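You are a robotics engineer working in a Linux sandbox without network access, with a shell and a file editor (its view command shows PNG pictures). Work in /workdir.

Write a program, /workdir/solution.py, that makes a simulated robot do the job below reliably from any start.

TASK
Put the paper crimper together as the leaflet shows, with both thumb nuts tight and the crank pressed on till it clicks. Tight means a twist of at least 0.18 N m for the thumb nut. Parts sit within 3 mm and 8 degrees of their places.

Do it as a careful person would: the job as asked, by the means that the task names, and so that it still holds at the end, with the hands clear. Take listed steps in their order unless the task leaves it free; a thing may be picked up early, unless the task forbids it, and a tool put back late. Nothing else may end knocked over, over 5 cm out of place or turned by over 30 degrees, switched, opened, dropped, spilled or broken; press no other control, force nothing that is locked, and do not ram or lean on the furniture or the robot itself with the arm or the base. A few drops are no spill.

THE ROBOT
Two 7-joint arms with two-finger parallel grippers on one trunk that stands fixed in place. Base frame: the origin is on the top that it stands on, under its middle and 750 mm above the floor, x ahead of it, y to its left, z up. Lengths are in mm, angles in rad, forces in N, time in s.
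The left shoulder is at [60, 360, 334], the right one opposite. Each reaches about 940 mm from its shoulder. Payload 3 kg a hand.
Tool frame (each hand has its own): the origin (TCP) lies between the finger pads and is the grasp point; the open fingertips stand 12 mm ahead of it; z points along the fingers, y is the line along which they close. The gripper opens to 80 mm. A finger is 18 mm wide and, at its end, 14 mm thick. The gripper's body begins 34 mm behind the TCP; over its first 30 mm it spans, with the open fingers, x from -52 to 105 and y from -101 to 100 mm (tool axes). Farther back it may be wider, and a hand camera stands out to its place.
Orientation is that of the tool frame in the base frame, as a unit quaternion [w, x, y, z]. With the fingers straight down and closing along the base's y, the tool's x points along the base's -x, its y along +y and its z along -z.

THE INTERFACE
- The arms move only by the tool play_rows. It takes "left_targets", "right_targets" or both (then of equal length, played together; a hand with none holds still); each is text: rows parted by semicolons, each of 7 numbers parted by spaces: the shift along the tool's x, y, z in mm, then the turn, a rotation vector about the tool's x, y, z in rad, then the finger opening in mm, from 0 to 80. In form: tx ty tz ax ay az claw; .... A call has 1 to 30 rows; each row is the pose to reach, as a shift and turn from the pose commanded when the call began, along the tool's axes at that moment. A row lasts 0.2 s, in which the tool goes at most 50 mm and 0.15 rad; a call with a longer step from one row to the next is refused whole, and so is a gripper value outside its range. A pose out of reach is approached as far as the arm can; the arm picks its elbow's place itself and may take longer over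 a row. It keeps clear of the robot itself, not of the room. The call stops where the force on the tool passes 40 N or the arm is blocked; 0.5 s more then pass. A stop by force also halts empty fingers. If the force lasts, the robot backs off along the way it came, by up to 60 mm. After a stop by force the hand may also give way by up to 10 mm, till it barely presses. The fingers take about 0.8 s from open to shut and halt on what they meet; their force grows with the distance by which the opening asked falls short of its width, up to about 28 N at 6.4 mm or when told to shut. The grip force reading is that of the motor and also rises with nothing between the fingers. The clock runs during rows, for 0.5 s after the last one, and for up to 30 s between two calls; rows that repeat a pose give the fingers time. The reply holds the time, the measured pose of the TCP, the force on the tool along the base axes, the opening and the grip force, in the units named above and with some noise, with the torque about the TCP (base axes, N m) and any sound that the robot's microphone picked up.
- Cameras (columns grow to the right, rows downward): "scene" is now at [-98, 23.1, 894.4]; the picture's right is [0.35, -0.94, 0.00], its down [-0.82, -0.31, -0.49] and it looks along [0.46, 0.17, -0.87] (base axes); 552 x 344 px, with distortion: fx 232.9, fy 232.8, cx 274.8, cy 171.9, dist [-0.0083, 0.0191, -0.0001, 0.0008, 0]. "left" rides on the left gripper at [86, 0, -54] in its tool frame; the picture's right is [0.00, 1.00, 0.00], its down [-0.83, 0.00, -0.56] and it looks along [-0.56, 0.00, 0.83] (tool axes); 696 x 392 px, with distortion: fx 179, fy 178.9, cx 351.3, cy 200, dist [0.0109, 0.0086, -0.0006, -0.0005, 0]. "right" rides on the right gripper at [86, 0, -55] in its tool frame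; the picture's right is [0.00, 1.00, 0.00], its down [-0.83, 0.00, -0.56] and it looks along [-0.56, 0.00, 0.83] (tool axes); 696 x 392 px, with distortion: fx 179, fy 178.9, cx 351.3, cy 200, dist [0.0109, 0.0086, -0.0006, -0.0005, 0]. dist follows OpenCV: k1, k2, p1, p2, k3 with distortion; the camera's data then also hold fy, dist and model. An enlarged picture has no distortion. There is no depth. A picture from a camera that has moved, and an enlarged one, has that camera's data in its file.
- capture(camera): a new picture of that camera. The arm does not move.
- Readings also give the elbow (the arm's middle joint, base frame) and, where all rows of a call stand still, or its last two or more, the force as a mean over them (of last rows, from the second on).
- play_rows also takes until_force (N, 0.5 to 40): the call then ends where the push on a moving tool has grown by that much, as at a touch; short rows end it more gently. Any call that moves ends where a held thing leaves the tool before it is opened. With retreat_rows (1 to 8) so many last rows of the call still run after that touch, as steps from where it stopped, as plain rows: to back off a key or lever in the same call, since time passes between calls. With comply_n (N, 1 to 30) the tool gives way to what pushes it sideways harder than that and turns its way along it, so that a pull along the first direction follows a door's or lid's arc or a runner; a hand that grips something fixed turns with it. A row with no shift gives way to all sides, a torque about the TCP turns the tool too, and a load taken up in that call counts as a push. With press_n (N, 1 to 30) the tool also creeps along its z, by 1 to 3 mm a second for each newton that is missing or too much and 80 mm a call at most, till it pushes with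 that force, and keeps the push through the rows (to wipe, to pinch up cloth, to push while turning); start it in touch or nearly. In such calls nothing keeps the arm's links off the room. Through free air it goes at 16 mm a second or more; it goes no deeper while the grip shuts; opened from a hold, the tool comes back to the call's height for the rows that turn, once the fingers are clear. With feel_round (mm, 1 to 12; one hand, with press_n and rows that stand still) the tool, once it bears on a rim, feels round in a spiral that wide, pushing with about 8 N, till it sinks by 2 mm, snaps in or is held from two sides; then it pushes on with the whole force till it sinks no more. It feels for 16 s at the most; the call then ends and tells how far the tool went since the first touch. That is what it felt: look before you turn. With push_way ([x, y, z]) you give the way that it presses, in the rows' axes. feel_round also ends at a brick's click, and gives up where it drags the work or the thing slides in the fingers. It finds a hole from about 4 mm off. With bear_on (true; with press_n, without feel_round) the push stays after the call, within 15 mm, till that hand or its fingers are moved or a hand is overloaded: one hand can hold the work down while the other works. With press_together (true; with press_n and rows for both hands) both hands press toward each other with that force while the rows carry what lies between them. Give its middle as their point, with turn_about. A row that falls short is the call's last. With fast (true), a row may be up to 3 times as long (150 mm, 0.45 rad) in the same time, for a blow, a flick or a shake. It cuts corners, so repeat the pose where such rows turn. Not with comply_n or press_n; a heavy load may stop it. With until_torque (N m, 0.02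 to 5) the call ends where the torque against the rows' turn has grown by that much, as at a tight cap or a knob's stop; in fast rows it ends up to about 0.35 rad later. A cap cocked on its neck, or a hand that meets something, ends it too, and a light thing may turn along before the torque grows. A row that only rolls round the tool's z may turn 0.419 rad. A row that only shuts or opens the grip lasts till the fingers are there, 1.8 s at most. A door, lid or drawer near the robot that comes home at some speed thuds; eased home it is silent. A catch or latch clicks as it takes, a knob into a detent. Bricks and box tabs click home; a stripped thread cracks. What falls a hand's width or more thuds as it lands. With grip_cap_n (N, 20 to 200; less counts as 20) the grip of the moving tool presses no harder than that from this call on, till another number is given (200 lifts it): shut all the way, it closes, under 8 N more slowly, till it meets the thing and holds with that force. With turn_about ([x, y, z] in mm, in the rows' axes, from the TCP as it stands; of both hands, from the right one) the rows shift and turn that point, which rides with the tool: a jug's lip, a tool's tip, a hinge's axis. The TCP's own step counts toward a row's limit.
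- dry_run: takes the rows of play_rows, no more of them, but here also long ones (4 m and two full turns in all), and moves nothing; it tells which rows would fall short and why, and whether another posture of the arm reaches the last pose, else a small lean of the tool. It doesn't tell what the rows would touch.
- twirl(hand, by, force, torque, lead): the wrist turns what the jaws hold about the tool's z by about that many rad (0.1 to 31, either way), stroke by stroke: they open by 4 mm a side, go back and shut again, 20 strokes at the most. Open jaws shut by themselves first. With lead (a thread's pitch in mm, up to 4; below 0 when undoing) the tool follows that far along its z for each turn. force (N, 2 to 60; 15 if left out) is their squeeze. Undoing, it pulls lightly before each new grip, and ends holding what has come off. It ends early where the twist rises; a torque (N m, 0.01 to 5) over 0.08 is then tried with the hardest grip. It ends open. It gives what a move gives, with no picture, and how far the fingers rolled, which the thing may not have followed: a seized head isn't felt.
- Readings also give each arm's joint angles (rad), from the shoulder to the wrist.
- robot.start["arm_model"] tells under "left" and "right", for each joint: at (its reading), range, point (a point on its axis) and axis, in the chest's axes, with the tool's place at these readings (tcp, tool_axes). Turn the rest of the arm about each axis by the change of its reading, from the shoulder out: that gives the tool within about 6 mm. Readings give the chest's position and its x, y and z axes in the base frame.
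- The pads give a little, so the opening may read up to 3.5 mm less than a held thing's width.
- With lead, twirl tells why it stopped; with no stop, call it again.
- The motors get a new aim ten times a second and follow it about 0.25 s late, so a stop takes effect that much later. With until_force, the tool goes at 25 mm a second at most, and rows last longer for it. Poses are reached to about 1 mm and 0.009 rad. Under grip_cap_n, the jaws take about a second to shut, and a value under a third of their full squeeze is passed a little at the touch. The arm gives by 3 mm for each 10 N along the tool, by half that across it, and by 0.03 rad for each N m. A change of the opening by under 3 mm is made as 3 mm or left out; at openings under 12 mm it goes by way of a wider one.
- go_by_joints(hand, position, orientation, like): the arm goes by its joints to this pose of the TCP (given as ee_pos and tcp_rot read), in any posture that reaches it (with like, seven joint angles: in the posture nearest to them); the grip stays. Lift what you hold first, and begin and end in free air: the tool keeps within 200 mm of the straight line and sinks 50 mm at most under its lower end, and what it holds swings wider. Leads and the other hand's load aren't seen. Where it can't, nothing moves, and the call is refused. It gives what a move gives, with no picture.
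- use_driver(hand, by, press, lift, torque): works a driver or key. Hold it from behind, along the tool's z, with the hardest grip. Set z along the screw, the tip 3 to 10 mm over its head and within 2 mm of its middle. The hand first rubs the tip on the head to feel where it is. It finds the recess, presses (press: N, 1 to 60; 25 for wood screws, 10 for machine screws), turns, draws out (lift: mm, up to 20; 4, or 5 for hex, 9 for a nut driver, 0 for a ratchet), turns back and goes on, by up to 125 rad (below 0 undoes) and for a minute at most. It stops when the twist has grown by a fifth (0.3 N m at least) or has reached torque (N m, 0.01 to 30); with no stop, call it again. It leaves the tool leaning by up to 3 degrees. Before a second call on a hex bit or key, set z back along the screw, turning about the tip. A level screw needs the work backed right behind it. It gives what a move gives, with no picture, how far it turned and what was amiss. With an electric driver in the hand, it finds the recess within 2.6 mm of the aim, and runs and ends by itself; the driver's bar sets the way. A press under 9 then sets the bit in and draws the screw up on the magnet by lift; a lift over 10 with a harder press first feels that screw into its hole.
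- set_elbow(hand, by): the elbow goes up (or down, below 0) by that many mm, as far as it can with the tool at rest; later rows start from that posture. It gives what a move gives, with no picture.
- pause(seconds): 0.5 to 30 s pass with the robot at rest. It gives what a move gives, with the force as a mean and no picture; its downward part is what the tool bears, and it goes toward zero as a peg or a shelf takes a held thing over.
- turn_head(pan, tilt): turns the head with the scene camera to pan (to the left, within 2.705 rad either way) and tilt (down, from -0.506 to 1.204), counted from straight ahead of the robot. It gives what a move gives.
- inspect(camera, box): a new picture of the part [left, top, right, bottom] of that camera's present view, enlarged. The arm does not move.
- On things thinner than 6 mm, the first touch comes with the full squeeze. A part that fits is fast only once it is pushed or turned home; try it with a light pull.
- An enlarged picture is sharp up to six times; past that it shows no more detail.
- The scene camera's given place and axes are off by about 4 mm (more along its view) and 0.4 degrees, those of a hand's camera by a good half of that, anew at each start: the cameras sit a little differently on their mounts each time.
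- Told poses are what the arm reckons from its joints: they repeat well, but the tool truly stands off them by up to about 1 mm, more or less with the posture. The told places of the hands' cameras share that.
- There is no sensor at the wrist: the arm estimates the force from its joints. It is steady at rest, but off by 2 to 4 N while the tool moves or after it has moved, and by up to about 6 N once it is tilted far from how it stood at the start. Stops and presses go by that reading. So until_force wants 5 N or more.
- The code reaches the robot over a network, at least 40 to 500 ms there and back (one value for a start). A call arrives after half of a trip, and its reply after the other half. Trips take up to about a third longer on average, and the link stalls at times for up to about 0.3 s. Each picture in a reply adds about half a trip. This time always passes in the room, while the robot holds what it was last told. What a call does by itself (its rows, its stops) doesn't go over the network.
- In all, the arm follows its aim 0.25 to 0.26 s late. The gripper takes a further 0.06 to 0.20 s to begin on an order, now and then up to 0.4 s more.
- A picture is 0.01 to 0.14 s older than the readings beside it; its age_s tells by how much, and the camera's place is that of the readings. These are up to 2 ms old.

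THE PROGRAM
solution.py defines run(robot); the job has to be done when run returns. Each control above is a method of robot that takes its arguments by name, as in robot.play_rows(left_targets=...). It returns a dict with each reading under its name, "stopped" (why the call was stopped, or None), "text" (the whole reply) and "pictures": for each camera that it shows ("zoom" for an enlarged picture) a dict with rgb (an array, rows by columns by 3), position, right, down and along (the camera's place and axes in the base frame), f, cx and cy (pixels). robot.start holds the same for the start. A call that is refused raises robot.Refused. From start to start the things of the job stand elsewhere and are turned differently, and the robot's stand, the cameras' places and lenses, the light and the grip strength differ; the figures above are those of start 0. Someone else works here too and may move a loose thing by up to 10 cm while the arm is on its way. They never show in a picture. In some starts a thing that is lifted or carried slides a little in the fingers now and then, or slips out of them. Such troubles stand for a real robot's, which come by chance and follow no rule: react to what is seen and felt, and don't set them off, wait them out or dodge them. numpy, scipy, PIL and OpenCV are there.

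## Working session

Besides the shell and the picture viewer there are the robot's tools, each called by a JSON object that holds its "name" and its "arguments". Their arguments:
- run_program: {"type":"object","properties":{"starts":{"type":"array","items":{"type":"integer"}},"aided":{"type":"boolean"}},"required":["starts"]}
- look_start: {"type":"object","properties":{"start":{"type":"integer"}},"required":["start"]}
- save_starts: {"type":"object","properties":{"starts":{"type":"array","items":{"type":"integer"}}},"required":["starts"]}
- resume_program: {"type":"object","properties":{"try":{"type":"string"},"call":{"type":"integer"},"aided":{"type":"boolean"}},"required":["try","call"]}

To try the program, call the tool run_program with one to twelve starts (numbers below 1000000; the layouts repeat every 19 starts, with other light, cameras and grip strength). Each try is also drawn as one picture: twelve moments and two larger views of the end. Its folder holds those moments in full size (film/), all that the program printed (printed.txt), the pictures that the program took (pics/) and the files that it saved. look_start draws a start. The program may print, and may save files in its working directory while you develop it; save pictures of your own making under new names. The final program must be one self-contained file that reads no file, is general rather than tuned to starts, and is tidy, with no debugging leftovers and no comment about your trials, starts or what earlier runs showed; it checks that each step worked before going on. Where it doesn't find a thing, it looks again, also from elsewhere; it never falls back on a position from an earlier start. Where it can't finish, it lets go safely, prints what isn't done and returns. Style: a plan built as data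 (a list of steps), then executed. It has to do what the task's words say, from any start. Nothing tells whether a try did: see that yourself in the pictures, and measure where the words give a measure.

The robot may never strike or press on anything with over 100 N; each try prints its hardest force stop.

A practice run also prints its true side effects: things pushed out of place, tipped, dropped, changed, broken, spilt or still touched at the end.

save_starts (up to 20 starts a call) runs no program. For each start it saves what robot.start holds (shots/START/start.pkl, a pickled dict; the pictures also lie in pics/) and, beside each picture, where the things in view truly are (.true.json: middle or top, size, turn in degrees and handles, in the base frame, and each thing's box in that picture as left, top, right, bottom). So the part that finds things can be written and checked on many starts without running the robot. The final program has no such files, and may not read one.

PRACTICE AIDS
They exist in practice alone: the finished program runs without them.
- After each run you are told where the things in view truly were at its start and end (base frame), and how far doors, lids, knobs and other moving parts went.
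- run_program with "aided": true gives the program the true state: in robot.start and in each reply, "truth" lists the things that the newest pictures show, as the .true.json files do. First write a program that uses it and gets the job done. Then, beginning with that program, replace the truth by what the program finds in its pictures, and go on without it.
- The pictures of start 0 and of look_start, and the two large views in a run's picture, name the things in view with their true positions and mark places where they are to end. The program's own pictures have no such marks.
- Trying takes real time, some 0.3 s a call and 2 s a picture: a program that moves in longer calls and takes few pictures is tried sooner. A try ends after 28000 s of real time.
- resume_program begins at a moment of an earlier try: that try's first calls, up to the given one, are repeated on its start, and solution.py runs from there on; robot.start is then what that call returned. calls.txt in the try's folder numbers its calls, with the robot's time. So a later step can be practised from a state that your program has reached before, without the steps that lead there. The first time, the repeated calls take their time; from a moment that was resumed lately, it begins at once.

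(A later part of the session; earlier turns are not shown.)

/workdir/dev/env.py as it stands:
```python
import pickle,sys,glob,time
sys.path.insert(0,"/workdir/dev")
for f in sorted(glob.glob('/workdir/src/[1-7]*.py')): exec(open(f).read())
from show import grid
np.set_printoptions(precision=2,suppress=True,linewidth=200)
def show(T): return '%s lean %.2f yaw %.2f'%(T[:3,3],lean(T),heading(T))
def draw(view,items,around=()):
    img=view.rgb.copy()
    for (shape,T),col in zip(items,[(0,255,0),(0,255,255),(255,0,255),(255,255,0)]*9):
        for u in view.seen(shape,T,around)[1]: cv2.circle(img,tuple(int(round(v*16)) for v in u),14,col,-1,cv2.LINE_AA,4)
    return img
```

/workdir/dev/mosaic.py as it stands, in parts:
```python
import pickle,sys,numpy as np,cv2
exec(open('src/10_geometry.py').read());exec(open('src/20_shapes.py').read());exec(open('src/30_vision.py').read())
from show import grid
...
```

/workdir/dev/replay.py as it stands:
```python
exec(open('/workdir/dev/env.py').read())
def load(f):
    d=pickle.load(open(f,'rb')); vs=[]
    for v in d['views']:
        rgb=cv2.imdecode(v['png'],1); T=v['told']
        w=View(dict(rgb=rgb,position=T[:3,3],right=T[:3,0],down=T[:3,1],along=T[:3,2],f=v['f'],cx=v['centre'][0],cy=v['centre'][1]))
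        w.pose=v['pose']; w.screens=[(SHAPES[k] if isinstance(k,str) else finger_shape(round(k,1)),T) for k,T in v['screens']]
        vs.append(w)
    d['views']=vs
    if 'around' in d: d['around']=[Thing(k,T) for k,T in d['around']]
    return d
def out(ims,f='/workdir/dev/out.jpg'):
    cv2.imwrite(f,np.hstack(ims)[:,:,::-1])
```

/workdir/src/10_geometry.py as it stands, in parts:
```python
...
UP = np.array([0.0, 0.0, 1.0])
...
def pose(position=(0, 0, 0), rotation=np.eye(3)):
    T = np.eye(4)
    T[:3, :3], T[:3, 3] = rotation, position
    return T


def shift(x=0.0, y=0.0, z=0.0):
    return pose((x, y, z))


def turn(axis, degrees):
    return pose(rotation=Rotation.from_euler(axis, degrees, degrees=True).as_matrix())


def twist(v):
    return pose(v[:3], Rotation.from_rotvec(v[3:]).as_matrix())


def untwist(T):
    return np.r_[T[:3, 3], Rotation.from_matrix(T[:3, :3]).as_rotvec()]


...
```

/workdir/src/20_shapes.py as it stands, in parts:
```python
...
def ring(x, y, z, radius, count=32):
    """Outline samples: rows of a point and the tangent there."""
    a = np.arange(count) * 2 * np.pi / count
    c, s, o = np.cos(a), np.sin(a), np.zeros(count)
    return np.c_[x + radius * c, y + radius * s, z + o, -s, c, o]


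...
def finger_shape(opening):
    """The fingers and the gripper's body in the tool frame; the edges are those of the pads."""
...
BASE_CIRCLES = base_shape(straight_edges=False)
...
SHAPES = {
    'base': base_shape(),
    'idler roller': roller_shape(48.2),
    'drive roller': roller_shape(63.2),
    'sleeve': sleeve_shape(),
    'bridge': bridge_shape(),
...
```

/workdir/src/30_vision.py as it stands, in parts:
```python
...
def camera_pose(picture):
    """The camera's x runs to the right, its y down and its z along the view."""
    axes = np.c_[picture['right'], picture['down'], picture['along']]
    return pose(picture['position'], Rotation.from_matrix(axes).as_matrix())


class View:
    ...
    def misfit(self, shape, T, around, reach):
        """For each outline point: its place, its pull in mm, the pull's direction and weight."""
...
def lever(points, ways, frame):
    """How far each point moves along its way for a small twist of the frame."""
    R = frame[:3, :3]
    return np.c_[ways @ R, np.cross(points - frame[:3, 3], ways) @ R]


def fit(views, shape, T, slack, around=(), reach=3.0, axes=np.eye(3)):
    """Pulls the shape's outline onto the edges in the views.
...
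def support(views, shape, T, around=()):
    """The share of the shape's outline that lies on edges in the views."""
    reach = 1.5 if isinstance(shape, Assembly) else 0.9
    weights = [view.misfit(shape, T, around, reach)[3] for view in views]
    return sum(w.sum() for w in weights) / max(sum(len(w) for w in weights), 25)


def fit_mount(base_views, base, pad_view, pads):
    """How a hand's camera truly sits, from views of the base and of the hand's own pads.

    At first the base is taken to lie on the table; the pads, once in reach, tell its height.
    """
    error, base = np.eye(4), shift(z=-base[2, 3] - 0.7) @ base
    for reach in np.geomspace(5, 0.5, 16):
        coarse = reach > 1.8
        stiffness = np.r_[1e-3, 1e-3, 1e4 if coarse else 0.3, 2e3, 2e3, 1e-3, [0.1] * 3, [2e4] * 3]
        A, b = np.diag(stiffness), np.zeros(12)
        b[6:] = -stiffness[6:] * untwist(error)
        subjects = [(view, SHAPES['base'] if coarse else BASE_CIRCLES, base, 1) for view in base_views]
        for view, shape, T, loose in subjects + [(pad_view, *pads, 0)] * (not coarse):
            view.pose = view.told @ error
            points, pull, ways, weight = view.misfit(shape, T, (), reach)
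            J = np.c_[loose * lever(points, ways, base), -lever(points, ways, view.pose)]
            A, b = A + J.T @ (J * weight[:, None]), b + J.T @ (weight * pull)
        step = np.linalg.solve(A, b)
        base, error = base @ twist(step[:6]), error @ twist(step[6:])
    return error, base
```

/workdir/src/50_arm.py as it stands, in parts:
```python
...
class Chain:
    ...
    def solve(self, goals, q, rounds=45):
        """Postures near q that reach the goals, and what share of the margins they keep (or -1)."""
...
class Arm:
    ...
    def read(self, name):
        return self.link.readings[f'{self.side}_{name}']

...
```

```bash
cd /workdir && grep -h "MOUNT\|SETBACK" runs/032_start30/trace.txt | cut -c1-200; grep -h " MOUNT" runs/03[0-2]*/trace.txt | cut -c1-140; ls runs | tr '\n' ' '
```

```text
 MOUNT o002_mount [ 1.28 -2.46  0.97] [-0.27 -0.14  0.01] [266.74 104.4   -1.09] lean 0.2 yaw -93.3 sup 0.82 pads 0.86
 MOUNT o003_mount [0.   0.2  0.93] [-0.   -0.26 -0.27] [269.89 110.85  -2.51] lean 0.9 yaw -92.7 sup 0.38 pads 0.46
 SETBACK the right camera could not be calibrated
 MOUNT o005_mount [0.46 0.37 0.54] [-0.03 -0.31 -0.37] [269.47 110.84  -1.94] lean 0.9 yaw -92.5 sup 0.38 pads 0.38
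 SETBACK the right camera could not be calibrated
 MOUNT o007_mount [-0.43  0.91  0.06] [-0.04 -0.15 -0.13] [269.97 111.17  -1.46] lean 0.7 yaw -92.6 sup 0.39 pads 0.39
 SETBACK the right camera could not be calibrated
 MOUNT o009_mount [-0.09  1.08 -0.77] [-0.17 -0.21 -0.21] [269.87 111.18  -0.45] lean 0.7 yaw -92.6 sup 0.38 pads 0.35
 SETBACK the right camera could not be calibrated
 MOUNT o011_mount [-0.06  0.58  0.53] [-0.01 -0.26 -0.29] [270.18 110.88  -2.11] lean 1.0 yaw -92.6 sup 0.38 pads 0.41
 SETBACK the right camera could not be calibrated
 MOUNT o002_mount [ 1.17 -0.39 -2.43] [-0.15 -0.13 -0.16] [315.51  39.44  -0.8 ] lean 0.1 yaw -89.9 sup 0.81 pads 0.60
 MOUNT o003_mount [-0.02 -0.23 -1.44] [-0.19  0.25  0.32] [315.8   40.05  -1.11] lean 0.1 yaw -90.2 sup 0.77 pads 0.64
 MOUNT o002_mount [ 1.58 -1.95 -3.07] [-0.19  0.11  0.18] [265.1   -9.93  -1.14] lean 0.2 yaw -89.9 sup 0.81 pads 0.77
 MOUNT o003_mount [-1.61 -0.53 -1.87] [-0.2  -0.16  0.06] [265.78 -10.58  -0.73] lean 0.1 yaw -90.4 sup 0.80 pads 0.69
 MOUNT o002_mount [-0.14 -2.12  2.14] [-0.32 -0.13  0.04] [308.33  95.98  -1.19] lean 0.0 yaw 84.1 sup 0.80 pads 0.86
 MOUNT o003_mount [0.7  0.23 0.07] [-0.22 -0.08 -0.02] [308.19  95.14  -0.34] lean 0.1 yaw 83.6 sup 0.80 pads 0.60
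 MOUNT o002_mount [ 0.55 -3.05  1.27] [-0.09 -0.1   0.12] [305.8   94.57  -1.27] lean 0.2 yaw -86.7 sup 0.79 pads 0.84
 MOUNT o003_mount [ 0.66 -0.82  2.06] [-0.12  0.05  0.19] [306.07  93.85  -0.51] lean 0.1 yaw -86.8 sup 0.83 pads 0.63
 MOUNT o002_mount [ 0.74  0.48 -2.73] [0.03 0.17 0.16] [343.91  38.03  -1.09] lean 0.4 yaw -78.3 sup 0.79 pads 0.62
 MOUNT o003_mount [-2.03  1.41  2.76] [0.04 0.12 0.09] [343.52  38.21  -0.16] lean 0.2 yaw -78.2 sup 0.82 pads 0.67
 MOUNT o002_mount [0.75 1.35 5.51] [-0.32  0.1  -0.05] [304.14  32.09  -0.24] lean 0.1 yaw -91.7 sup 0.81 pads 0.54
 MOUNT o003_mount [ 1.36 -0.54 -3.34] [-0.25 -0.03  0.16] [304.17  32.65  -0.84] lean 0.2 yaw -91.7 sup 0.82 pads 0.63
 MOUNT o002_mount [-0.61 -3.34  1.36] [-0.2  -0.13 -0.05] [313.18  -5.59  -1.22] lean 0.1 yaw -85.0 sup 0.79 pads 0.79
 MOUNT o003_mount [-0.28  0.19  7.04] [0.01 0.07 0.2 ] [312.7   -6.5   -1.41] lean 0.1 yaw -84.7 sup 0.77 pads 0.62
 MOUNT o002_mount [ 0.97 -2.87  0.72] [-0.15 -0.21 -0.17] [310.57  43.8   -0.85] lean 0.1 yaw -90.8 sup 0.83 pads 0.76
 MOUNT o003_mount [-0.74 -0.75  0.74] [-0.03 -0.04 -0.  ] [309.17  44.52  -0.78] lean 0.3 yaw -90.9 sup 0.81 pads 0.70
 MOUNT o002_mount [ 0.74 -0.33 -1.27] [-0.04  0.06  0.19] [253.07  84.71  -0.85] lean 0.1 yaw -89.3 sup 0.79 pads 0.85
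 MOUNT o003_mount [-0.63  0.52 -0.32] [-0.22 -0.05  0.09] [252.67  83.96  -0.54] lean 0.3 yaw -89.7 sup 0.84 pads 0.63
 MOUNT o002_mount [-2.47 -2.87 -2.95] [-0.41 -0.01  0.01] [310.94  42.29  -0.77] lean 0.2 yaw -84.3 sup 0.78 pads 0.68
 MOUNT o003_mount [ 0.28 -2.23  0.33] [-0.   -0.08 -0.  ] [311.76  42.7   -0.99] lean 0.1 yaw -84.1 sup 0.83 pads 0.55
 MOUNT o002_mount [ 1.37  0.09 -4.68] [-0.05  0.11 -0.09] [315.06  40.06  -0.48] lean 0.1 yaw -90.0 sup 0.75 pads 0.65
 MOUNT o003_mount [ 0.75 -1.82  3.05] [-0.08  0.06  0.09] [314.66  40.56  -0.  ] lean 0.1 yaw -90.2 sup 0.80 pads 0.63
 MOUNT o002_mount [ 0.64 -2.19  3.51] [-0.2   0.19  0.21] [345.12  37.49  -1.16] lean 0.1 yaw -78.0 sup 0.80 pads 0.81
 MOUNT o003_mount [-0.23 -1.22 -7.68] [0.23 0.01 0.01] [344.52  36.71  -0.82] lean 0.3 yaw -78.3 sup 0.73 pads 0.73
 MOUNT o002_mount [-3.07 -0.95 -2.22] [-0.08  0.13  0.33] [264.84  -9.57  -1.05] lean 0.1 yaw -90.1 sup 0.82 pads 0.66
 MOUNT o003_mount [ 0.13 -0.79 -2.93] [-0.15  0.07  0.11] [264.3  -10.41  -0.43] lean 0.0 yaw -90.2 sup 0.77 pads 0.56
 MOUNT o002_mount [-2.41 -0.44  1.04] [-0.02 -0.26  0.09] [264.1   91.93  -0.53] lean 0.1 yaw -83.9 sup 0.84 pads 0.74
 MOUNT o003_mount [-1.4  -0.23 -1.68] [-0.15 -0.01  0.14] [263.4   91.58  -0.42] lean 0.2 yaw -83.8 sup 0.85 pads 0.68
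 MOUNT o002_mount [ 1.56 -1.54 -1.62] [-0.02  0.05  0.01] [304.09  35.76  -0.7 ] lean 0.0 yaw -91.1 sup 0.83 pads 0.75
 MOUNT o003_mount [ 1.08  0.68 -5.55] [-0.19  0.08  0.32] [303.53  36.2   -1.28] lean 0.2 yaw -91.2 sup 0.83 pads 0.63
 MOUNT o002_mount [ 0.72 -0.36 -0.59] [-0.23 -0.11  0.03] [268.43  99.97  -0.79] lean 0.2 yaw -88.0 sup 0.79 pads 0.75
 MOUNT o003_mount [ 0.71 -1.36  0.41] [-0.36  0.15  0.21] [268.14  99.45  -0.75] lean 0.1 yaw -88.2 sup 0.79 pads 0.70
 MOUNT o002_mount [ 1.28 -2.46  0.97] [-0.27 -0.14  0.01] [266.74 104.4   -1.09] lean 0.2 yaw -93.3 sup 0.82 pads 0.86
 MOUNT o003_mount [0.   0.2  0.93] [-0.   -0.26 -0.27] [269.89 110.85  -2.51] lean 0.9 yaw -92.7 sup 0.38 pads 0.46
 MOUNT o005_mount [0.46 0.37 0.54] [-0.03 -0.31 -0.37] [269.47 110.84  -1.94] lean 0.9 yaw -92.5 sup 0.38 pads 0.38
 MOUNT o007_mount [-0.43  0.91  0.06] [-0.04 -0.15 -0.13] [269.97 111.17  -1.46] lean 0.7 yaw -92.6 sup 0.39 pads 0.39
 MOUNT o009_mount [-0.09  1.08 -0.77] [-0.17 -0.21 -0.21] [269.87 111.18  -0.45] lean 0.7 yaw -92.6 sup 0.38 pads 0.35
 MOUNT o011_mount [-0.06  0.58  0.53] [-0.01 -0.26 -0.29] [270.18 110.88  -2.11] lean 1.0 yaw -92.6 sup 0.38 pads 0.41
 MOUNT o002_mount [-1.85  0.27  4.41] [-0.26  0.19  0.3 ] [301.34  42.47  -1.02] lean 0.1 yaw -89.9 sup 0.80 pads 0.65
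 MOUNT o003_mount [ 0.08 -0.11  4.28] [-0.17  0.07  0.3 ] [301.02  42.86  -0.89] lean 0.1 yaw -89.8 sup 0.84 pads 0.53
 MOUNT o002_mount [-0.92 -3.67 -0.65] [-0.11  0.    0.08] [302.09  37.48  -0.55] lean 0.2 yaw -87.8 sup 0.76 pads 0.75
 MOUNT o003_mount [ 1.   -1.53 -7.32] [0.05 0.02 0.13] [301.6   37.06  -1.17] lean 0.6 yaw -88.1 sup 0.82 pads 0.85
 MOUNT o002_mount [-0.7   0.25  0.68] [ 0.   -0.12 -0.04] [311.76   0.5   -0.88] lean 0.1 yaw -87.4 sup 0.80 pads 0.61
 MOUNT o003_mount [-0.22 -2.8  -1.09] [-0.12  0.04 -0.04] [312.07   1.2   -0.77] lean 0.1 yaw -87.4 sup 0.76 pads 0.70
002_start1 003_start1 004_start1 005_start2 006_start2 007_start16 007_start8 007_start9 008_start7 009_start7 010_start7 011_start7 012_start0 012_start1 012_start2 012_start3 012_start4 012_start5 012_start6 012_start7 012_start8 012_start9 013_start10 013_start11 013_start12 013_start13 013_start14 013_start15 013_start17 013_start18 014_start4 015_start4 016_start4 017_start4 018_start4 019_start4 020_start4 021_start4 022_start4 023_start4 024_start0 024_start1 025_start0 025_start1 025_start2 026_start1 027_start1 028_start1 029_start0 029_start1 029_start2 029_start8 030_start8 031_start12 031_start13 031_start16 031_start17 031_start3 031_start4 031_start8 031_start9 032_start19 032_start20 032_start21 032_start22 032_start24 032_start25 032_start26 032_start29 032_start30 032_start33 032_start34 032_start37 033_start5 034_start5 
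```

```bash
cd /workdir && python3 - <<'EOF'
import re
s=open('src/30_vision.py').read()
a=s.index('def fit_mount(')
s=s[:a]+'''def sighting(view, shape, T):
    """Where one view alone shows a flat thing that stands near T."""
    starts = [pose(step) @ T for step in [(0, 0, 0), *ring(0, 0, 0, 9, 8)[:, :3]]]
    fits = [fit([view], shape, start, [6, 6, 6, 0.03, 0.03, 5], reach=6) for start in starts]
    return max(fits, key=lambda T: support([view], shape, T))


def fit_mount(base_views, base, pad_view, pads):
    """How a hand's camera truly sits, from views of the base and of the hand's own pads.

    At first the base is taken to lie on the table; the pads, once in reach, tell its height.
    """
    sightings = np.array([sighting(view, SHAPES['base'], base) for view in base_views])
    design = np.vstack([np.c_[np.eye(3)[:, :2], -view.told[:3, :3]] for view in base_views])
    x, y, *displaced = np.linalg.lstsq(design, sightings[:, :3, 3].ravel(), rcond=None)[0]
    error, base = pose(displaced), pose((x, y, 0), sightings[0, :3, :3])
    for reach in np.geomspace(3, 0.5, 16):
        coarse = reach > 1.8
        stiffness = np.r_[1e-3, 1e-3, 1e4 if coarse else 0.3, 2e3, 2e3, 1e-3, [0.1] * 3, [2e4] * 3]
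        A, b = np.diag(stiffness), np.zeros(12)
        b[6:] = -stiffness[6:] * untwist(error)
        shape = SHAPES['base'] if coarse else BASE_CIRCLES
        subjects = [(view, shape, base, 1) for view in base_views]
        for view, shape, T, loose in subjects + [(pad_view, *pads, 0)] * (not coarse):
            view.pose = view.told @ error
            points, pull, ways, weight = view.misfit(shape, T, (), reach)
            J = np.c_[loose * lever(points, ways, base), -lever(points, ways, view.pose)]
            A, b = A + J.T @ (J * weight[:, None]), b + J.T @ (weight * pull)
        step = np.linalg.solve(A, b)
        base, error = base @ twist(step[:6]), error @ twist(step[6:])
    return error, base
'''
open('src/30_vision.py','w').write(s)
EOF
cat > dev/t25.py <<'EOF'
exec(open('dev/replay.py').read())
import re
rng=np.random.default_rng(int(sys.argv[1])); scale=float(sys.argv[2])
for run in sorted(glob.glob('runs/03[12]_*')):
    L=[l for l in open(run+'/trace.txt') if l.startswith(' MOUNT')][:2]
    nums=[np.array(re.findall(r'-?\d+\.\d*',l.split('_mount')[1]),float) for l in L]
    if len(nums)<2: continue
    b0=nums[0]; out=run[5:]
    for l,v in zip(L,nums):
        d=load(run+'/'+l.split()[1]+'.pkl'); views,pv=d['views'][:3],d['views'][3]
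        e0=twist(np.r_[v[:3],np.radians(v[3:6])])
        if scale:
            e=twist(np.r_[rng.normal(0,1,3)*[1.3,1.7,3.3]*scale,np.radians(rng.normal(0,.2,3)*scale)])
        else: e=e0
        # pads
        job=None
        start=pickle.load(open(run+'/state_00.pkl','rb'))['start']; side='left' if l is L[0] else 'right'
        w,*xyz=start[side+'_tcp_rot']; tool0=pose(start[side+'_ee_pos'],Rotation.from_quat([*xyz,w]).as_matrix()); mount=inv(tool0)@camera_pose(start['pictures'][side])
        pads=(finger_shape(70),pv.told@inv(mount))
        for w in d['views']: w.told=w.told@e0@inv(e); w.pose=w.told
        B=shift(*(b0[6:8]+rng.normal(0,3*scale,2)))@turn('z',b0[10]+rng.normal(0,.7*scale))
        t0=time.time(); er,T=fit_mount(views,B,pv,pads)
        out+=' | e %s err %s z %.1f sup %.2f %.2f'%(untwist(e)[:3].round(1),(untwist(er)-untwist(e))[:3].round(1),T[2,3],support(views,BASE_CIRCLES,T),support([pv],*pads))
    print(out,'%.1fs'%(time.time()-t0))
EOF
python3 dev/t25.py 0 0
```

```text
031_start12 | e [ 1.2 -0.4 -2.4] err [0.1 0.  0.1] z -0.9 sup 0.80 0.71 | e [-0.  -0.2 -1.4] err [-0.1  0.   0.2] z -1.4 sup 0.74 0.65 0.4s
031_start13 | e [ 1.6 -2.  -3.1] err [ 0.3  0.1 -0. ] z -1.1 sup 0.80 0.65 | e [-1.6 -0.5 -1.9] err [ 0.   0.2 -0.1] z -0.6 sup 0.78 0.73 0.5s
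031_start16 | e [-0.1 -2.1  2.1] err [-0.4  1.  -0.9] z 0.0 sup 0.78 0.64 | e [0.7 0.2 0.1] err [-0.1  0.1 -0.2] z -0.1 sup 0.79 0.58 0.5s
031_start17 | e [ 0.6 -3.   1.3] err [ 0.   0.8 -0.6] z -0.3 sup 0.77 0.70 | e [ 0.7 -0.8  2.1] err [-0.1  0.1 -0.1] z -0.4 sup 0.82 0.62 0.5s
031_start3 | e [ 0.7  0.5 -2.7] err [-0.1 -0.4 -0.2] z -1.1 sup 0.77 0.61 | e [-2.   1.4  2.8] err [ 0.1  0.1 -0. ] z -0.1 sup 0.80 0.67 0.5s
031_start4 | e [0.8 1.4 5.5] err [ 0.1 -0.1  0.4] z -0.7 sup 0.79 0.64 | e [ 1.4 -0.5 -3.3] err [-0.   0.1 -0.2] z -0.6 sup 0.80 0.67 0.5s
031_start8 | e [-0.6 -3.3  1.4] err [ 0.1  0.2 -0.1] z -1.1 sup 0.79 0.61 | e [-0.3  0.2  7. ] err [-0.3  0.3 -0. ] z -1.3 sup 0.75 0.56 0.5s
031_start9 | e [ 1.  -2.9  0.7] err [-0.3 -0.2 -0.2] z -0.8 sup 0.81 0.61 | e [-0.7 -0.8  0.7] err [-0.3 -0.4  0.2] z -1.1 sup 0.80 0.65 0.5s
032_start19 | e [ 0.7 -0.3 -1.3] err [-0.2  0.1 -0.4] z -0.5 sup 0.78 0.75 | e [-0.6  0.5 -0.3] err [-0.1  0.1  0.2] z -0.8 sup 0.82 0.71 0.5s
032_start20 | e [-2.5 -2.9 -3. ] err [ 0.2  0.4 -0. ] z -0.7 sup 0.76 0.67 | e [ 0.3 -2.2  0.3] err [-0.  -0.1  0. ] z -1.1 sup 0.82 0.62 0.5s
032_start21 | e [ 1.4  0.1 -4.7] err [-0.  -0.4  0.5] z -1.1 sup 0.74 0.66 | e [ 0.8 -1.8  3. ] err [-0.4 -0.3  0.5] z -0.7 sup 0.78 0.71 0.5s
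032_start22 | e [ 0.6 -2.2  3.5] err [-0.1  0.3 -0.1] z -1.0 sup 0.78 0.62 | e [-0.2 -1.2 -7.7] err [ 0.   0.1 -0.4] z -0.4 sup 0.72 0.61 0.5s
032_start24 | e [-3.1 -1.  -2.2] err [-0.1 -0.3 -0.3] z -0.9 sup 0.82 0.57 | e [ 0.1 -0.8 -2.9] err [ 0.6  0.2 -0.2] z -0.3 sup 0.77 0.58 0.5s
032_start25 | e [-2.4 -0.4  1. ] err [-0.6 -0.3  0.3] z -1.0 sup 0.82 0.72 | e [-1.4 -0.2 -1.7] err [-0.2 -0.3  0.1] z -0.6 sup 0.84 0.74 0.5s
032_start26 | e [ 1.6 -1.5 -1.6] err [-0.  -0.1  0.1] z -0.9 sup 0.81 0.75 | e [ 1.1  0.7 -5.6] err [-0.  -0.1  0.2] z -1.5 sup 0.82 0.65 0.5s
032_start29 | e [ 0.7 -0.4 -0.6] err [-0.3 -0.1  0. ] z -1.1 sup 0.78 0.74 | e [ 0.7 -1.4  0.4] err [ 0.4  0.3 -0.1] z -0.6 sup 0.81 0.69 0.5s
032_start30 | e [ 1.3 -2.5  1. ] err [-0.4  0.3 -0.5] z -0.5 sup 0.82 0.74 | e [0.  0.2 0.9] err [ 3.2 -3.1 -4.9] z -0.6 sup 0.75 0.55 0.5s
032_start33 | e [-1.8  0.3  4.4] err [-0.1 -0.3  0.4] z -1.6 sup 0.79 0.82 | e [ 0.1 -0.1  4.3] err [ 0.  -0.2  0.4] z -1.4 sup 0.82 0.54 0.5s
032_start34 | e [-0.9 -3.7 -0.6] err [-0.1  0.3 -0.1] z -0.4 sup 0.75 0.66 | e [ 1.  -1.5 -7.3] err [-0.   0.2 -0.1] z -1.0 sup 0.80 0.82 0.5s
032_start37 | e [-0.7  0.2  0.7] err [-0.3 -0.4  0.3] z -1.3 sup 0.79 0.71 | e [-0.2 -2.8 -1.1] err [0.2 0.1 0.1] z -0.9 sup 0.76 0.59 0.4s
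```

```bash
cd /workdir && python3 - <<'EOF'
s=open('src/30_vision.py').read()
s=s.replace("def fit_mount(base_views, base, pad_view, pads):","def fit_mount(base_views, base, pad_view, pads, z0=-0.7):")
s=s.replace("sightings[:, :3, 3].ravel(), rcond","(sightings[:, :3, 3] - z0 * UP).ravel(), rcond").replace("pose((x, y, 0), sightings[0, :3, :3])","pose((x, y, z0), sightings[0, :3, :3])")
open('src/30_vision.py','w').write(s)
s=open('dev/t25.py').read()
s=s.replace("""        t0=time.time(); er,T=fit_mount(views,B,pv,pads)
        out+=' | e %s err %s z %.1f sup %.2f %.2f'%(untwist(e)[:3].round(1),(untwist(er)-untwist(e))[:3].round(1),T[2,3],support(views,BASE_CIRCLES,T),support([pv],*pads))""",
"""        t0=time.time(); out+='\\n    on z%.1f %.2f'%(v[8],v[-1])
        for z0 in (0.3,-.7,-1.7):
          er,T=fit_mount(views,B,pv,pads,z0)
          out+=' | %s z %.1f sup %.2f %.2f'%((untwist(er)-untwist(e))[:3].round(1),T[2,3],support(views,BASE_CIRCLES,T),support([pv],*pads))""")
open('dev/t26.py','w').write(s)
EOF
python3 dev/t26.py 0 0
```

```text
031_start12
    on z-0.8 0.60 | [0.1 0.  0.1] z -0.9 sup 0.80 0.71 | [0.1 0.  0.1] z -0.9 sup 0.80 0.71 | [0.1 0.  0.1] z -0.9 sup 0.80 0.71
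    on z-1.1 0.64 | [-0.1  0.   0.2] z -1.4 sup 0.74 0.65 | [-0.1  0.   0.2] z -1.4 sup 0.74 0.66 | [-0.1  0.   0.2] z -1.4 sup 0.74 0.66 1.4s
031_start13
    on z-1.1 0.77 | [ 0.3  0.1 -0. ] z -1.1 sup 0.80 0.65 | [ 0.3  0.1 -0. ] z -1.1 sup 0.80 0.65 | [0.3 0.1 0. ] z -1.1 sup 0.80 0.65
    on z-0.7 0.69 | [ 0.   0.2 -0.1] z -0.6 sup 0.78 0.73 | [ 0.   0.2 -0.1] z -0.6 sup 0.78 0.73 | [ 0.   0.2 -0.1] z -0.6 sup 0.78 0.73 1.4s
031_start16
    on z-1.2 0.86 | [-0.4  1.  -0.9] z 0.0 sup 0.78 0.64 | [-0.4  1.  -0.9] z 0.0 sup 0.78 0.64 | [-0.4  1.  -0.9] z 0.0 sup 0.78 0.64
    on z-0.3 0.60 | [-0.1  0.1 -0.2] z -0.1 sup 0.79 0.58 | [-0.1  0.1 -0.2] z -0.1 sup 0.79 0.58 | [-0.1 -1.1  1.4] z -2.1 sup 0.79 0.23 1.4s
031_start17
    on z-1.3 0.84 | [ 0.   0.8 -0.6] z -0.3 sup 0.77 0.70 | [ 0.   0.8 -0.6] z -0.3 sup 0.77 0.70 | [ 0.   0.8 -0.6] z -0.3 sup 0.77 0.70
    on z-0.5 0.63 | [-0.1  0.1 -0.1] z -0.4 sup 0.82 0.62 | [-0.1  0.1 -0.1] z -0.4 sup 0.82 0.62 | [-0.1  0.1 -0.1] z -0.4 sup 0.82 0.62 1.4s
031_start3
    on z-1.1 0.62 | [-0.1 -0.4 -0.2] z -1.1 sup 0.78 0.61 | [-0.1 -0.4 -0.2] z -1.1 sup 0.78 0.61 | [-0.1 -0.4 -0.2] z -1.1 sup 0.78 0.61
    on z-0.2 0.67 | [ 0.1  0.1 -0. ] z -0.1 sup 0.80 0.67 | [ 0.1  0.1 -0. ] z -0.1 sup 0.80 0.67 | [ 0.1  0.1 -0. ] z -0.1 sup 0.80 0.67 1.4s
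031_start4
    on z-0.2 0.54 | [ 0.1 -0.1  0.4] z -0.7 sup 0.79 0.64 | [ 0.1 -0.1  0.4] z -0.7 sup 0.79 0.64 | [ 0.1 -0.1  0.4] z -0.7 sup 0.79 0.64
    on z-0.8 0.63 | [-0.   0.1 -0.2] z -0.6 sup 0.81 0.67 | [-0.   0.1 -0.2] z -0.6 sup 0.81 0.67 | [-0.   0.1 -0.2] z -0.6 sup 0.81 0.67 1.4s
031_start8
    on z-1.2 0.79 | [ 0.1  0.2 -0.1] z -1.1 sup 0.79 0.61 | [ 0.1  0.2 -0.1] z -1.1 sup 0.79 0.61 | [ 0.1  0.2 -0.1] z -1.1 sup 0.79 0.61
    on z-1.4 0.62 | [-0.3  0.3 -0. ] z -1.3 sup 0.75 0.56 | [-0.3  0.3 -0. ] z -1.3 sup 0.75 0.56 | [-0.3  0.3 -0. ] z -1.3 sup 0.75 0.56 1.3s
031_start9
    on z-0.8 0.76 | [-0.3 -0.2 -0.2] z -0.8 sup 0.81 0.61 | [-0.3 -0.2 -0.2] z -0.8 sup 0.81 0.61 | [-0.3 -0.2 -0.2] z -0.8 sup 0.81 0.61
    on z-0.8 0.70 | [-0.3 -0.4  0.2] z -1.1 sup 0.80 0.65 | [-0.2 -0.4  0.2] z -1.1 sup 0.80 0.66 | [-0.2 -0.4  0.2] z -1.1 sup 0.81 0.66 1.3s
032_start19
    on z-0.8 0.85 | [-0.2  0.1 -0.4] z -0.5 sup 0.78 0.75 | [-0.2  0.1 -0.4] z -0.5 sup 0.78 0.75 | [-0.2  0.1 -0.4] z -0.5 sup 0.78 0.75
    on z-0.5 0.63 | [-0.1  0.1  0.2] z -0.8 sup 0.82 0.71 | [-0.1  0.1  0.2] z -0.8 sup 0.82 0.71 | [-0.1  0.1  0.2] z -0.8 sup 0.82 0.71 1.4s
032_start20
    on z-0.8 0.68 | [ 0.2  0.4 -0. ] z -0.7 sup 0.76 0.67 | [ 0.2  0.4 -0. ] z -0.7 sup 0.76 0.67 | [ 0.2  0.4 -0. ] z -0.7 sup 0.76 0.67
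    on z-1.0 0.55 | [-0.  -0.1  0. ] z -1.1 sup 0.82 0.62 | [-0.  -0.1  0. ] z -1.1 sup 0.82 0.62 | [-0.  -0.1  0. ] z -1.1 sup 0.82 0.62 1.4s
032_start21
    on z-0.5 0.65 | [-0.  -0.4  0.5] z -1.1 sup 0.74 0.66 | [-0.  -0.4  0.5] z -1.1 sup 0.74 0.66 | [-0.  -0.4  0.5] z -1.1 sup 0.74 0.66
    on z-0.0 0.63 | [-0.4 -0.3  0.5] z -0.7 sup 0.78 0.71 | [-0.4 -0.3  0.5] z -0.7 sup 0.78 0.71 | [-0.4 -0.3  0.5] z -0.7 sup 0.78 0.71 1.3s
032_start22
    on z-1.2 0.81 | [-0.1  0.3 -0.1] z -1.0 sup 0.78 0.62 | [-0.1  0.3 -0.1] z -1.0 sup 0.78 0.62 | [-0.1  0.3 -0.1] z -1.0 sup 0.78 0.62
    on z-0.8 0.73 | [ 0.   0.1 -0.4] z -0.4 sup 0.72 0.60 | [ 0.   0.2 -0.3] z -0.4 sup 0.72 0.61 | [ 0.   0.2 -0.3] z -0.4 sup 0.72 0.61 1.3s
032_start24
    on z-1.1 0.66 | [-0.1 -0.3 -0.3] z -0.9 sup 0.82 0.57 | [-0.1 -0.3 -0.3] z -0.9 sup 0.82 0.57 | [-0.1 -0.3 -0.3] z -0.9 sup 0.82 0.57
    on z-0.4 0.56 | [ 0.6  0.2 -0.2] z -0.3 sup 0.77 0.58 | [ 0.6  0.2 -0.2] z -0.3 sup 0.77 0.58 | [ 0.6  0.2 -0.2] z -0.3 sup 0.77 0.58 1.4s
032_start25
    on z-0.5 0.74 | [-0.6 -0.3  0.3] z -1.0 sup 0.82 0.72 | [-0.6 -0.3  0.3] z -1.0 sup 0.82 0.72 | [-0.6 -0.3  0.3] z -1.0 sup 0.82 0.72
    on z-0.4 0.68 | [-0.2 -0.3  0.1] z -0.6 sup 0.84 0.74 | [-0.2 -0.3  0.1] z -0.6 sup 0.84 0.74 | [-0.2 -0.3  0.1] z -0.6 sup 0.84 0.74 1.5s
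032_start26
    on z-0.7 0.75 | [-0.  -0.1  0.1] z -0.9 sup 0.81 0.75 | [-0.  -0.1  0.1] z -0.9 sup 0.81 0.75 | [-0.  -0.1  0.1] z -0.9 sup 0.81 0.75
    on z-1.3 0.63 | [-0.  -0.1  0.2] z -1.5 sup 0.82 0.65 | [-0.  -0.1  0.2] z -1.5 sup 0.82 0.65 | [-0.  -0.1  0.2] z -1.5 sup 0.82 0.65 1.4s
032_start29
    on z-0.8 0.75 | [-0.3 -0.1  0. ] z -1.1 sup 0.78 0.74 | [-0.3 -0.1  0. ] z -1.1 sup 0.78 0.74 | [-0.3 -0.1  0. ] z -1.1 sup 0.78 0.74
    on z-0.8 0.70 | [ 0.4  0.3 -0.1] z -0.6 sup 0.81 0.69 | [ 0.4  0.3 -0.1] z -0.6 sup 0.81 0.69 | [ 0.4  0.3 -0.1] z -0.6 sup 0.81 0.69 1.4s
032_start30
    on z-1.1 0.86 | [-0.4  0.3 -0.5] z -0.5 sup 0.82 0.74 | [-0.4  0.3 -0.5] z -0.5 sup 0.82 0.74 | [-0.4  0.3 -0.5] z -0.5 sup 0.82 0.74
    on z-2.5 0.46 | [ 3.2 -3.1 -4.9] z -0.6 sup 0.75 0.55 | [-0.2 -0.5 -0.3] z -1.9 sup 0.19 0.41 | [ 3.2 -3.1 -4.9] z -0.6 sup 0.75 0.55 1.4s
032_start33
    on z-1.0 0.65 | [-0.1 -0.3  0.4] z -1.6 sup 0.79 0.82 | [-0.1 -0.3  0.4] z -1.6 sup 0.79 0.82 | [-0.1 -0.3  0.4] z -1.6 sup 0.79 0.82
    on z-0.9 0.53 | [ 0.  -0.2  0.4] z -1.4 sup 0.82 0.54 | [ 0.  -0.2  0.4] z -1.4 sup 0.82 0.54 | [ 0.  -0.2  0.4] z -1.4 sup 0.82 0.54 1.5s
032_start34
    on z-0.6 0.75 | [-0.1  0.3 -0.1] z -0.4 sup 0.75 0.66 | [-0.1  0.3 -0.1] z -0.4 sup 0.75 0.66 | [-0.1  0.3 -0.1] z -0.4 sup 0.75 0.66
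    on z-1.2 0.85 | [-0.   0.2 -0.1] z -1.0 sup 0.80 0.82 | [-0.   0.2 -0.1] z -1.0 sup 0.80 0.81 | [-0.   0.2 -0.1] z -1.0 sup 0.80 0.81 1.3s
032_start37
    on z-0.9 0.61 | [-0.3 -0.4  0.3] z -1.3 sup 0.79 0.71 | [-0.3 -0.4  0.3] z -1.3 sup 0.79 0.71 | [-0.3 -0.4  0.3] z -1.3 sup 0.79 0.71
    on z-0.8 0.70 | [0.2 0.1 0.1] z -0.9 sup 0.76 0.59 | [0.2 0.1 0.1] z -0.9 sup 0.76 0.59 | [0.1 0.1 0.1] z -0.9 sup 0.76 0.58 1.3s
```

```bash
cd /workdir && cat > dev/t27.py <<'EOF'
exec(open('dev/replay.py').read())
d=load('runs/032_start30/o003_mount.pkl'); views=d['views'][:3]
B=shift(266.74,104.4)@turn('z',-93.3); ims=[]
for v in views:
    v.pose=v.told
    T=sighting(v,SHAPES['base'],B); print(show(T),support([v],SHAPES['base'],T),support([v],BASE_CIRCLES,T), v.told[:3,3], v.told[:3,2]); ims.append(draw(v,[(SHAPES['base'],T)]))
out(ims)
EOF
python3 dev/t27.py
```

```text
[261.51 109.06  -2.72] lean 0.01 yaw -92.29 0.7329178121629399 0.7911689399058037 [351.4 104.3 179.5] [-0.56  0.   -0.83]
[268.88 110.12  -2.22] lean 0.02 yaw -92.63 0.6268855136944149 0.6953993712927172 [287.9  22.4 179.4] [-0.14  0.54 -0.83]
[271.77 103.33  -2.88] lean 0.01 yaw -92.60 0.6861026882066601 0.7588997091072914 [191.4  62.  179.2] [ 0.49  0.28 -0.83]
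```

View /workdir/dev/out.jpg

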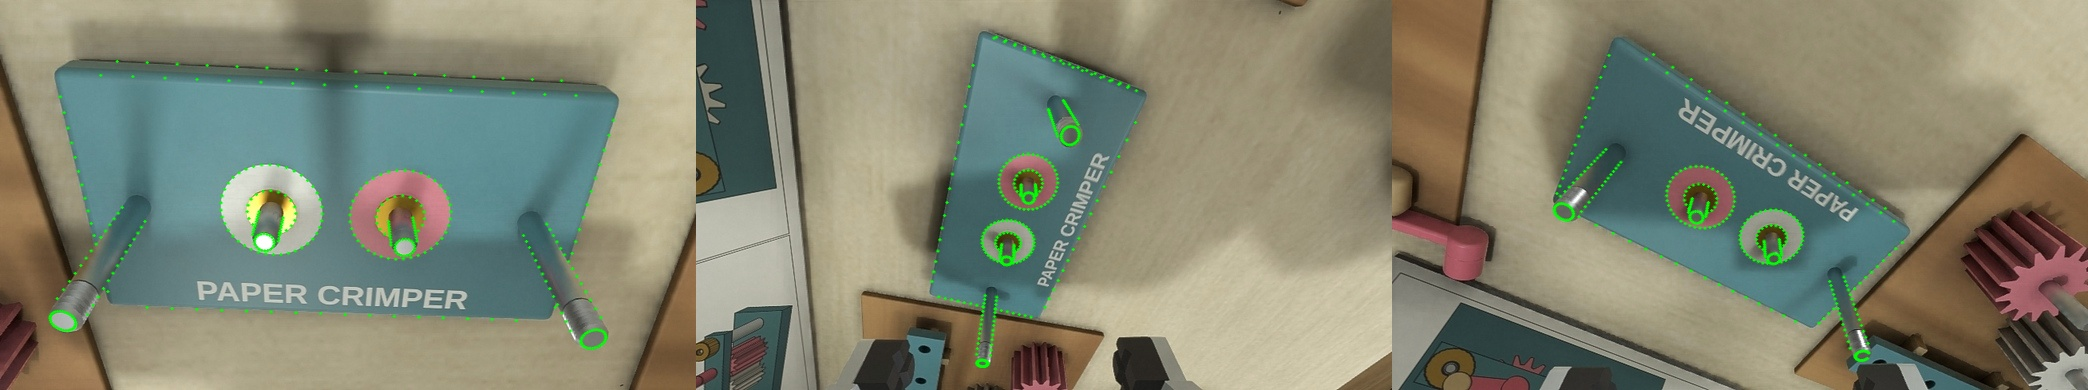

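```bash
cd /workdir && python3 - <<'EOF'
s=open('src/30_vision.py').read()
s=s.replace("def fit_mount(base_views, base, pad_view, pads, z0=-0.7):","def fit_mount(base_views, base, pad_view, pads):")
s=s.replace("(sightings[:, :3, 3] - z0 * UP).ravel(), rcond","sightings[:, :3, 3].ravel(), rcond").replace("pose((x, y, z0), sightings[0, :3, :3])","pose((x, y, 0), sightings[0, :3, :3])")
open('src/30_vision.py','w').write(s)
s=open('dev/t25.py').read()
s=s.replace("        if scale:","        if run.endswith('start30') and l is L[1]: e0=twist(np.r_[3.2,-2.9,-4,0,0,0])\n        if scale:")
s=s.replace("    print(out,'%.1fs'%(time.time()-t0))","    print(out)")
open('dev/t25.py','w').write(s)
EOF
(python3 dev/t25.py 1 1.7 > /tmp/a.txt & python3 dev/t25.py 2 2.2 > /tmp/b.txt; wait); cat /tmp/a.txt /tmp/b.txt
```

```text
031_start12 | e [0.8 2.4 1.9] err [0.4 0.1 0.1] z -0.9 sup 0.80 0.71 | e [0.7 0.1 3.1] err [-0.3  0.   0.1] z -1.3 sup 0.74 0.70
031_start13 | e [-1.7 -0.7  0. ] err [-0.4  3.1  1.6] z 0.7 sup 0.16 0.17 | e [-0.9  0.6  1.2] err [-0.4 -0.3 -0.4] z -0.3 sup 0.78 0.68
031_start16 | e [-1.1 -4.8  0.9] err [-0.7  0.9 -1. ] z 0.1 sup 0.78 0.63 | e [ 0.2  0.1 -2.8] err [ 0.4 -0.1 -0.3] z -0.0 sup 0.80 0.54
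031_start17 | e [ 1.9 -3.1  5.1] err [-0.5  0.7 -0.7] z -0.3 sup 0.77 0.64 | e [-2.4  0.6 -2.6] err [ 0.9 -0.1 -0.2] z -0.3 sup 0.82 0.52
031_start3 | e [-1.8  2.2  1.4] err [ 0.4 -0.5 -0.3] z -1.0 sup 0.78 0.56 | e [ 0.4 -4.7 -6.7] err [0.3 0.2 0.1] z -0.2 sup 0.80 0.65
031_start4 | e [ 1.9  0.7 -0.5] err [ 0.9 -0.3  0.5] z -0.8 sup 0.79 0.51 | e [ 0.7 -1.9  4.8] err [ 0.2 -0.1 -0.5] z -0.4 sup 0.81 0.65
031_start8 | e [ 3.9 -0.3 -3.9] err [-0.3 -0.  -0.1] z -1.1 sup 0.79 0.57 | e [ 1.  -3.   3.7] err [-0.6  3.4 -2.6] z 2.6 sup 0.61 0.05
031_start9 | e [-2.8  1.7 -4.7] err [-0.1 -0.2 -0.1] z -0.8 sup 0.81 0.57 | e [-1.9 -0.9 -5.3] err [-0.3  0.3  0.3] z -0.9 sup 0.79 0.61
032_start19 | e [ 1.1 -1.2 -1.3] err [ 0.3  0.  -0.4] z -0.5 sup 0.78 0.73 | e [-2.  -1.1  9.1] err [ 0.6 -0.   0.1] z -0.7 sup 0.82 0.59
032_start20 | e [-1.4  0.7  3.9] err [ 0.9 -0.  -0.3] z -0.4 sup 0.77 0.54 | e [ 0.2 -0.1  1. ] err [0.7 0.2 0.2] z -1.2 sup 0.80 0.66
032_start21 | e [ 1.1  0.5 -5.2] err [ 0.6 -1.   0.2] z -0.9 sup 0.73 0.62 | e [ 0.4 -1.3  6.9] err [-1.4 -0.4  0.4] z -0.7 sup 0.78 0.70
032_start22 | e [ 1.2 -3.1 10.3] err [-0.8 -0.2 -0.5] z -0.8 sup 0.79 0.51 | e [ 4.1 -2.8 -1.7] err [-0.9  0.1 -0.5] z -0.4 sup 0.73 0.57
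032_start24 | e [-1.  -0.6 -1.9] err [-0.4 -0.4 -0.3] z -0.9 sup 0.82 0.59 | e [-1.2 -3.7  2.9] err [ 0.2  0.3 -0.2] z -0.4 sup 0.76 0.58
032_start25 | e [ 0.9  0.8 -7.9] err [-0.4 -0.4  0.4] z -1.0 sup 0.82 0.70 | e [-3.5  5.2 -3.4] err [ 0.4 -0.2  0.2] z -0.7 sup 0.83 0.76
032_start26 | e [ 0.5 -2.2  3.8] err [-0.4 -0.   0.1] z -0.9 sup 0.81 0.76 | e [ 1.4 -5.1 -5.8] err [-0.7 -0.1  0.2] z -1.6 sup 0.81 0.69
032_start29 | e [ -1.4   1.  -13.8] err [ 0.1 -0.6 -0.1] z -0.9 sup 0.78 0.70 | e [ 1.4  2.5 -2.5] err [ 0.9  0.2 -0.2] z -0.5 sup 0.81 0.65
032_start30 | e [-3.1 -0.7 -4.9] err [ 0.   0.  -0.6] z -0.4 sup 0.82 0.72 | e [ 1.5  5.2 -1.7] err [ 0.2 -0.1 -0.1] z -0.6 sup 0.75 0.54
032_start33 | e [3.2 0.  1.8] err [-0.8 -0.5  0.4] z -1.5 sup 0.80 0.80 | e [-0.3 -4.  -0.2] err [0.8 0.2 0.7] z -1.6 sup 0.81 0.50
032_start34 | e [-0.5 -3.  -5.2] err [-0.6  0.3 -0. ] z -0.4 sup 0.75 0.65 | e [-3.   1.8 -0.2] err [ 1.5 -0.7 -0.6] z -0.8 sup 0.81 0.56
032_start37 | e [-2.9 -1.4  1.1] err [ 0.2 -0.5  0.2] z -1.2 sup 0.79 0.66 | e [-3.7  2.4  2.3] err [ 0.2 -0.3 -0.1] z -0.7 sup 0.76 0.59
031_start12 | e [ 0.5 -2.  -3. ] err [0.6 0.5 0.3] z -1.1 sup 0.78 0.73 | e [-1.6  3.7 -2.3] err [-0.9 -0.1  0.2] z -1.4 sup 0.74 0.76
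031_start13 | e [ 0.4 -3.3  6.1] err [ 0.3 -0.2 -0.2] z -1.0 sup 0.80 0.62 | e [ -4.7  -6.5 -10.9] err [2.1 2.4 3. ] z -1.2 sup 0.32 0.42
031_start16 | e [-0.5  3.2 -8.2] err [-0.   0.6 -0.7] z -0.2 sup 0.77 0.47 | e [ 2.8 -0.9  9.6] err [ 0.1  1.  -3.1] z -1.3 sup 0.28 0.34
031_start17 | e [ 0.3  3.7 17.2] err [ 0.2  0.1 -1.2] z -0.0 sup 0.78 0.52 | e [-0.3  2.4 -7.7] err [-1.   2.4  3.2] z -1.6 sup 0.29 0.55
031_start3 | e [-2.1  1.8 -0.6] err [-1.  -0.2 -0. ] z -1.2 sup 0.77 0.61 | e [-2.   3.3 -0.8] err [0.2 0.3 0.2] z -0.3 sup 0.80 0.65
031_start4 | e [ 4.1 -2.5  1.1] err [-0.4  0.1  0.6] z -0.8 sup 0.79 0.71 | e [-2.3 -5.9 -1.9] err [3.1 5.8 2.1] z 1.0 sup 0.38 0.17
031_start8 | e [ 5.4 -3.9  7. ] err [ 0.6  0.2 -0.2] z -1.1 sup 0.79 0.55 | e [4.8 2.9 0.3] err [-0.5  0.5  0.1] z -1.4 sup 0.75 0.60
031_start9 | e [-1.6 -2.  -9.8] err [-0.2 -0.1 -0. ] z -0.9 sup 0.81 0.55 | e [-1.3  7.8 -0.4] err [-0.3 -0.8  0. ] z -1.0 sup 0.81 0.62
032_start19 | e [-4.5  2.5 -6.5] err [-0.2 -0.3 -0.5] z -0.4 sup 0.77 0.70 | e [-1.4  0.1 -2.3] err [ 0.4 -0.2  0. ] z -0.6 sup 0.83 0.68
032_start20 | e [-0.6 -7.9  5.5] err [-0.4  0.3 -0.1] z -0.6 sup 0.76 0.66 | e [ 0.9  1.3 -6.4] err [ 1.  -0.5  0. ] z -1.1 sup 0.81 0.50
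032_start21 | e [ 2.3 -4.1 -6.4] err [-1.  -0.4  0.5] z -1.1 sup 0.73 0.67 | e [-5.8  1.2  6.3] err [4.6 2.7 0.1] z 1.7 sup 0.35 0.13
032_start22 | e [ 4.1 -7.   3.7] err [ 0.3  3.8 -3.1] z 3.1 sup 0.44 0.29 | e [-5.6 -1.2  9.4] err [ 0.5 -0.1 -0.8] z -0.2 sup 0.72 0.53
032_start24 | e [-2.8  4.4  9.9] err [-1.4 -6.6 -9.2] z 1.8 sup 0.39 0.09 | e [  1.6  -2.2 -13. ] err [ 2.1  2.4 11.4] z 2.0 sup 0.12 0.25
032_start25 | e [ -1.3   2.4 -16.6] err [-3.1 -3.4 15.4] z -0.2 sup 0.16 0.23 | e [ 0.5  3.2 -6.1] err [-0.9 -0.   0.3] z -0.8 sup 0.83 0.75
032_start26 | e [-3.4 -1.8 -5.6] err [0.9 0.  0.2] z -0.9 sup 0.81 0.68 | e [-4.1  1.6 -9.4] err [3.5 0.6 0.5] z -0.9 sup 0.33 0.50
032_start29 | e [-1.9 -1.1  0.5] err [ 0.7 -0.5 -0.1] z -0.9 sup 0.78 0.68 | e [ 1.6 -5.1  5.5] err [-0.8  1.   0.2] z -0.0 sup 0.42 0.27
032_start30 | e [-2.7  1.9  2.2] err [-0.4 -0.4 -0.9] z -0.2 sup 0.81 0.68 | e [-5.5 -2.9  5.5] err [ 1.  -0.6 -0.5] z -0.4 sup 0.75 0.50
032_start33 | e [-1.5 -0.2 -7.2] err [ 0.2 -0.6  0.4] z -1.5 sup 0.79 0.76 | e [ -3.6  -4.8 -12.6] err [ 2.2 -0.3  0.9] z -1.8 sup 0.81 0.36
032_start34 | e [ 0.6 -4.1  8.7] err [-0.3  3.9 -5.1] z 5.2 sup 0.65 0.15 | e [ 2.2 -0.3  1.7] err [-3.8  0.6 -1.5] z -1.9 sup 0.35 0.40
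032_start37 | e [-3.  -6.1  8.4] err [ 0.3 -0.4  0.2] z -1.3 sup 0.78 0.65 | e [ 0.8  4.1 -9. ] err [ 0.9 -0.4 -0. ] z -0.6 sup 0.75 0.57
```

```bash
cd /workdir && python3 - <<'EOF'
s=open('src/30_vision.py').read()
old=s[s.index('def sighting('):s.index('def fit_mount(')]
new='''def best_fit(views, shape, starts, slack, around=(), reach=5.0):
    """The support and the pose of the best among the fits from several starts."""
    fits = [fit(views, shape, T, slack, around, reach) for T in starts]
    return max(((support(views, shape, T, around), T) for T in fits), key=lambda entry: entry[0])


def scatter(T, radius, count=8):
    """The pose, shifted sideways in all directions."""
    return [pose(step) @ T for step in ring(0, 0, 0, radius, count)[:, :3]]


def sighting(view, base):
    """Where one view alone shows the base."""
    slack, starts = [6, 6, 6, 0.03, 0.03, 5], [base, *scatter(base, 8), *scatter(base, 16, 12)]
    _, T = best_fit([view], SHAPES['base'], starts, slack, reach=7)
    starts = [shift(z=z) @ near for near in (T, *scatter(T, 4, 4)) for z in (-6, 0, 6)]
    return best_fit([view], SHAPES['base'], starts, slack)[1]


'''
s=s.replace(old,new).replace("sighting(view, SHAPES['base'], base)","sighting(view, base)")
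open('src/30_vision.py','w').write(s)
EOF
time (python3 dev/t25.py 1 1.7 > /tmp/a.txt & python3 dev/t25.py 2 2.2 > /tmp/b.txt; wait); cat /tmp/a.txt /tmp/b.txt | grep "sup 0.[0-6]\| 0.[0-4][0-9]\b"
```

```text
031_start8 | e [ 3.9 -0.3 -3.9] err [-0.3 -0.  -0.1] z -1.1 sup 0.79 0.57 | e [ 1.  -3.   3.7] err [-0.4 -0.  -0.4] z -1.0 sup 0.75 0.49
031_start16 | e [-0.5  3.2 -8.2] err [-0.   0.6 -0.7] z -0.2 sup 0.77 0.47 | e [ 2.8 -0.9  9.6] err [ 0.3  0.4 -0.1] z -0.2 sup 0.78 0.60
032_start24 | e [-2.8  4.4  9.9] err [ 1.  -0.4 -0.5] z -0.9 sup 0.81 0.51 | e [  1.6  -2.2 -13. ] err [-3.5  1.8  7.7] z -1.0 sup 0.15 0.38
032_start33 | e [-1.5 -0.2 -7.2] err [ 0.2 -0.6  0.4] z -1.5 sup 0.79 0.76 | e [ -3.6  -4.8 -12.6] err [ 2.2 -0.3  0.9] z -1.8 sup 0.81 0.36
real	1m6.822s
user	2m12.156s
sys	0m0.278s
```

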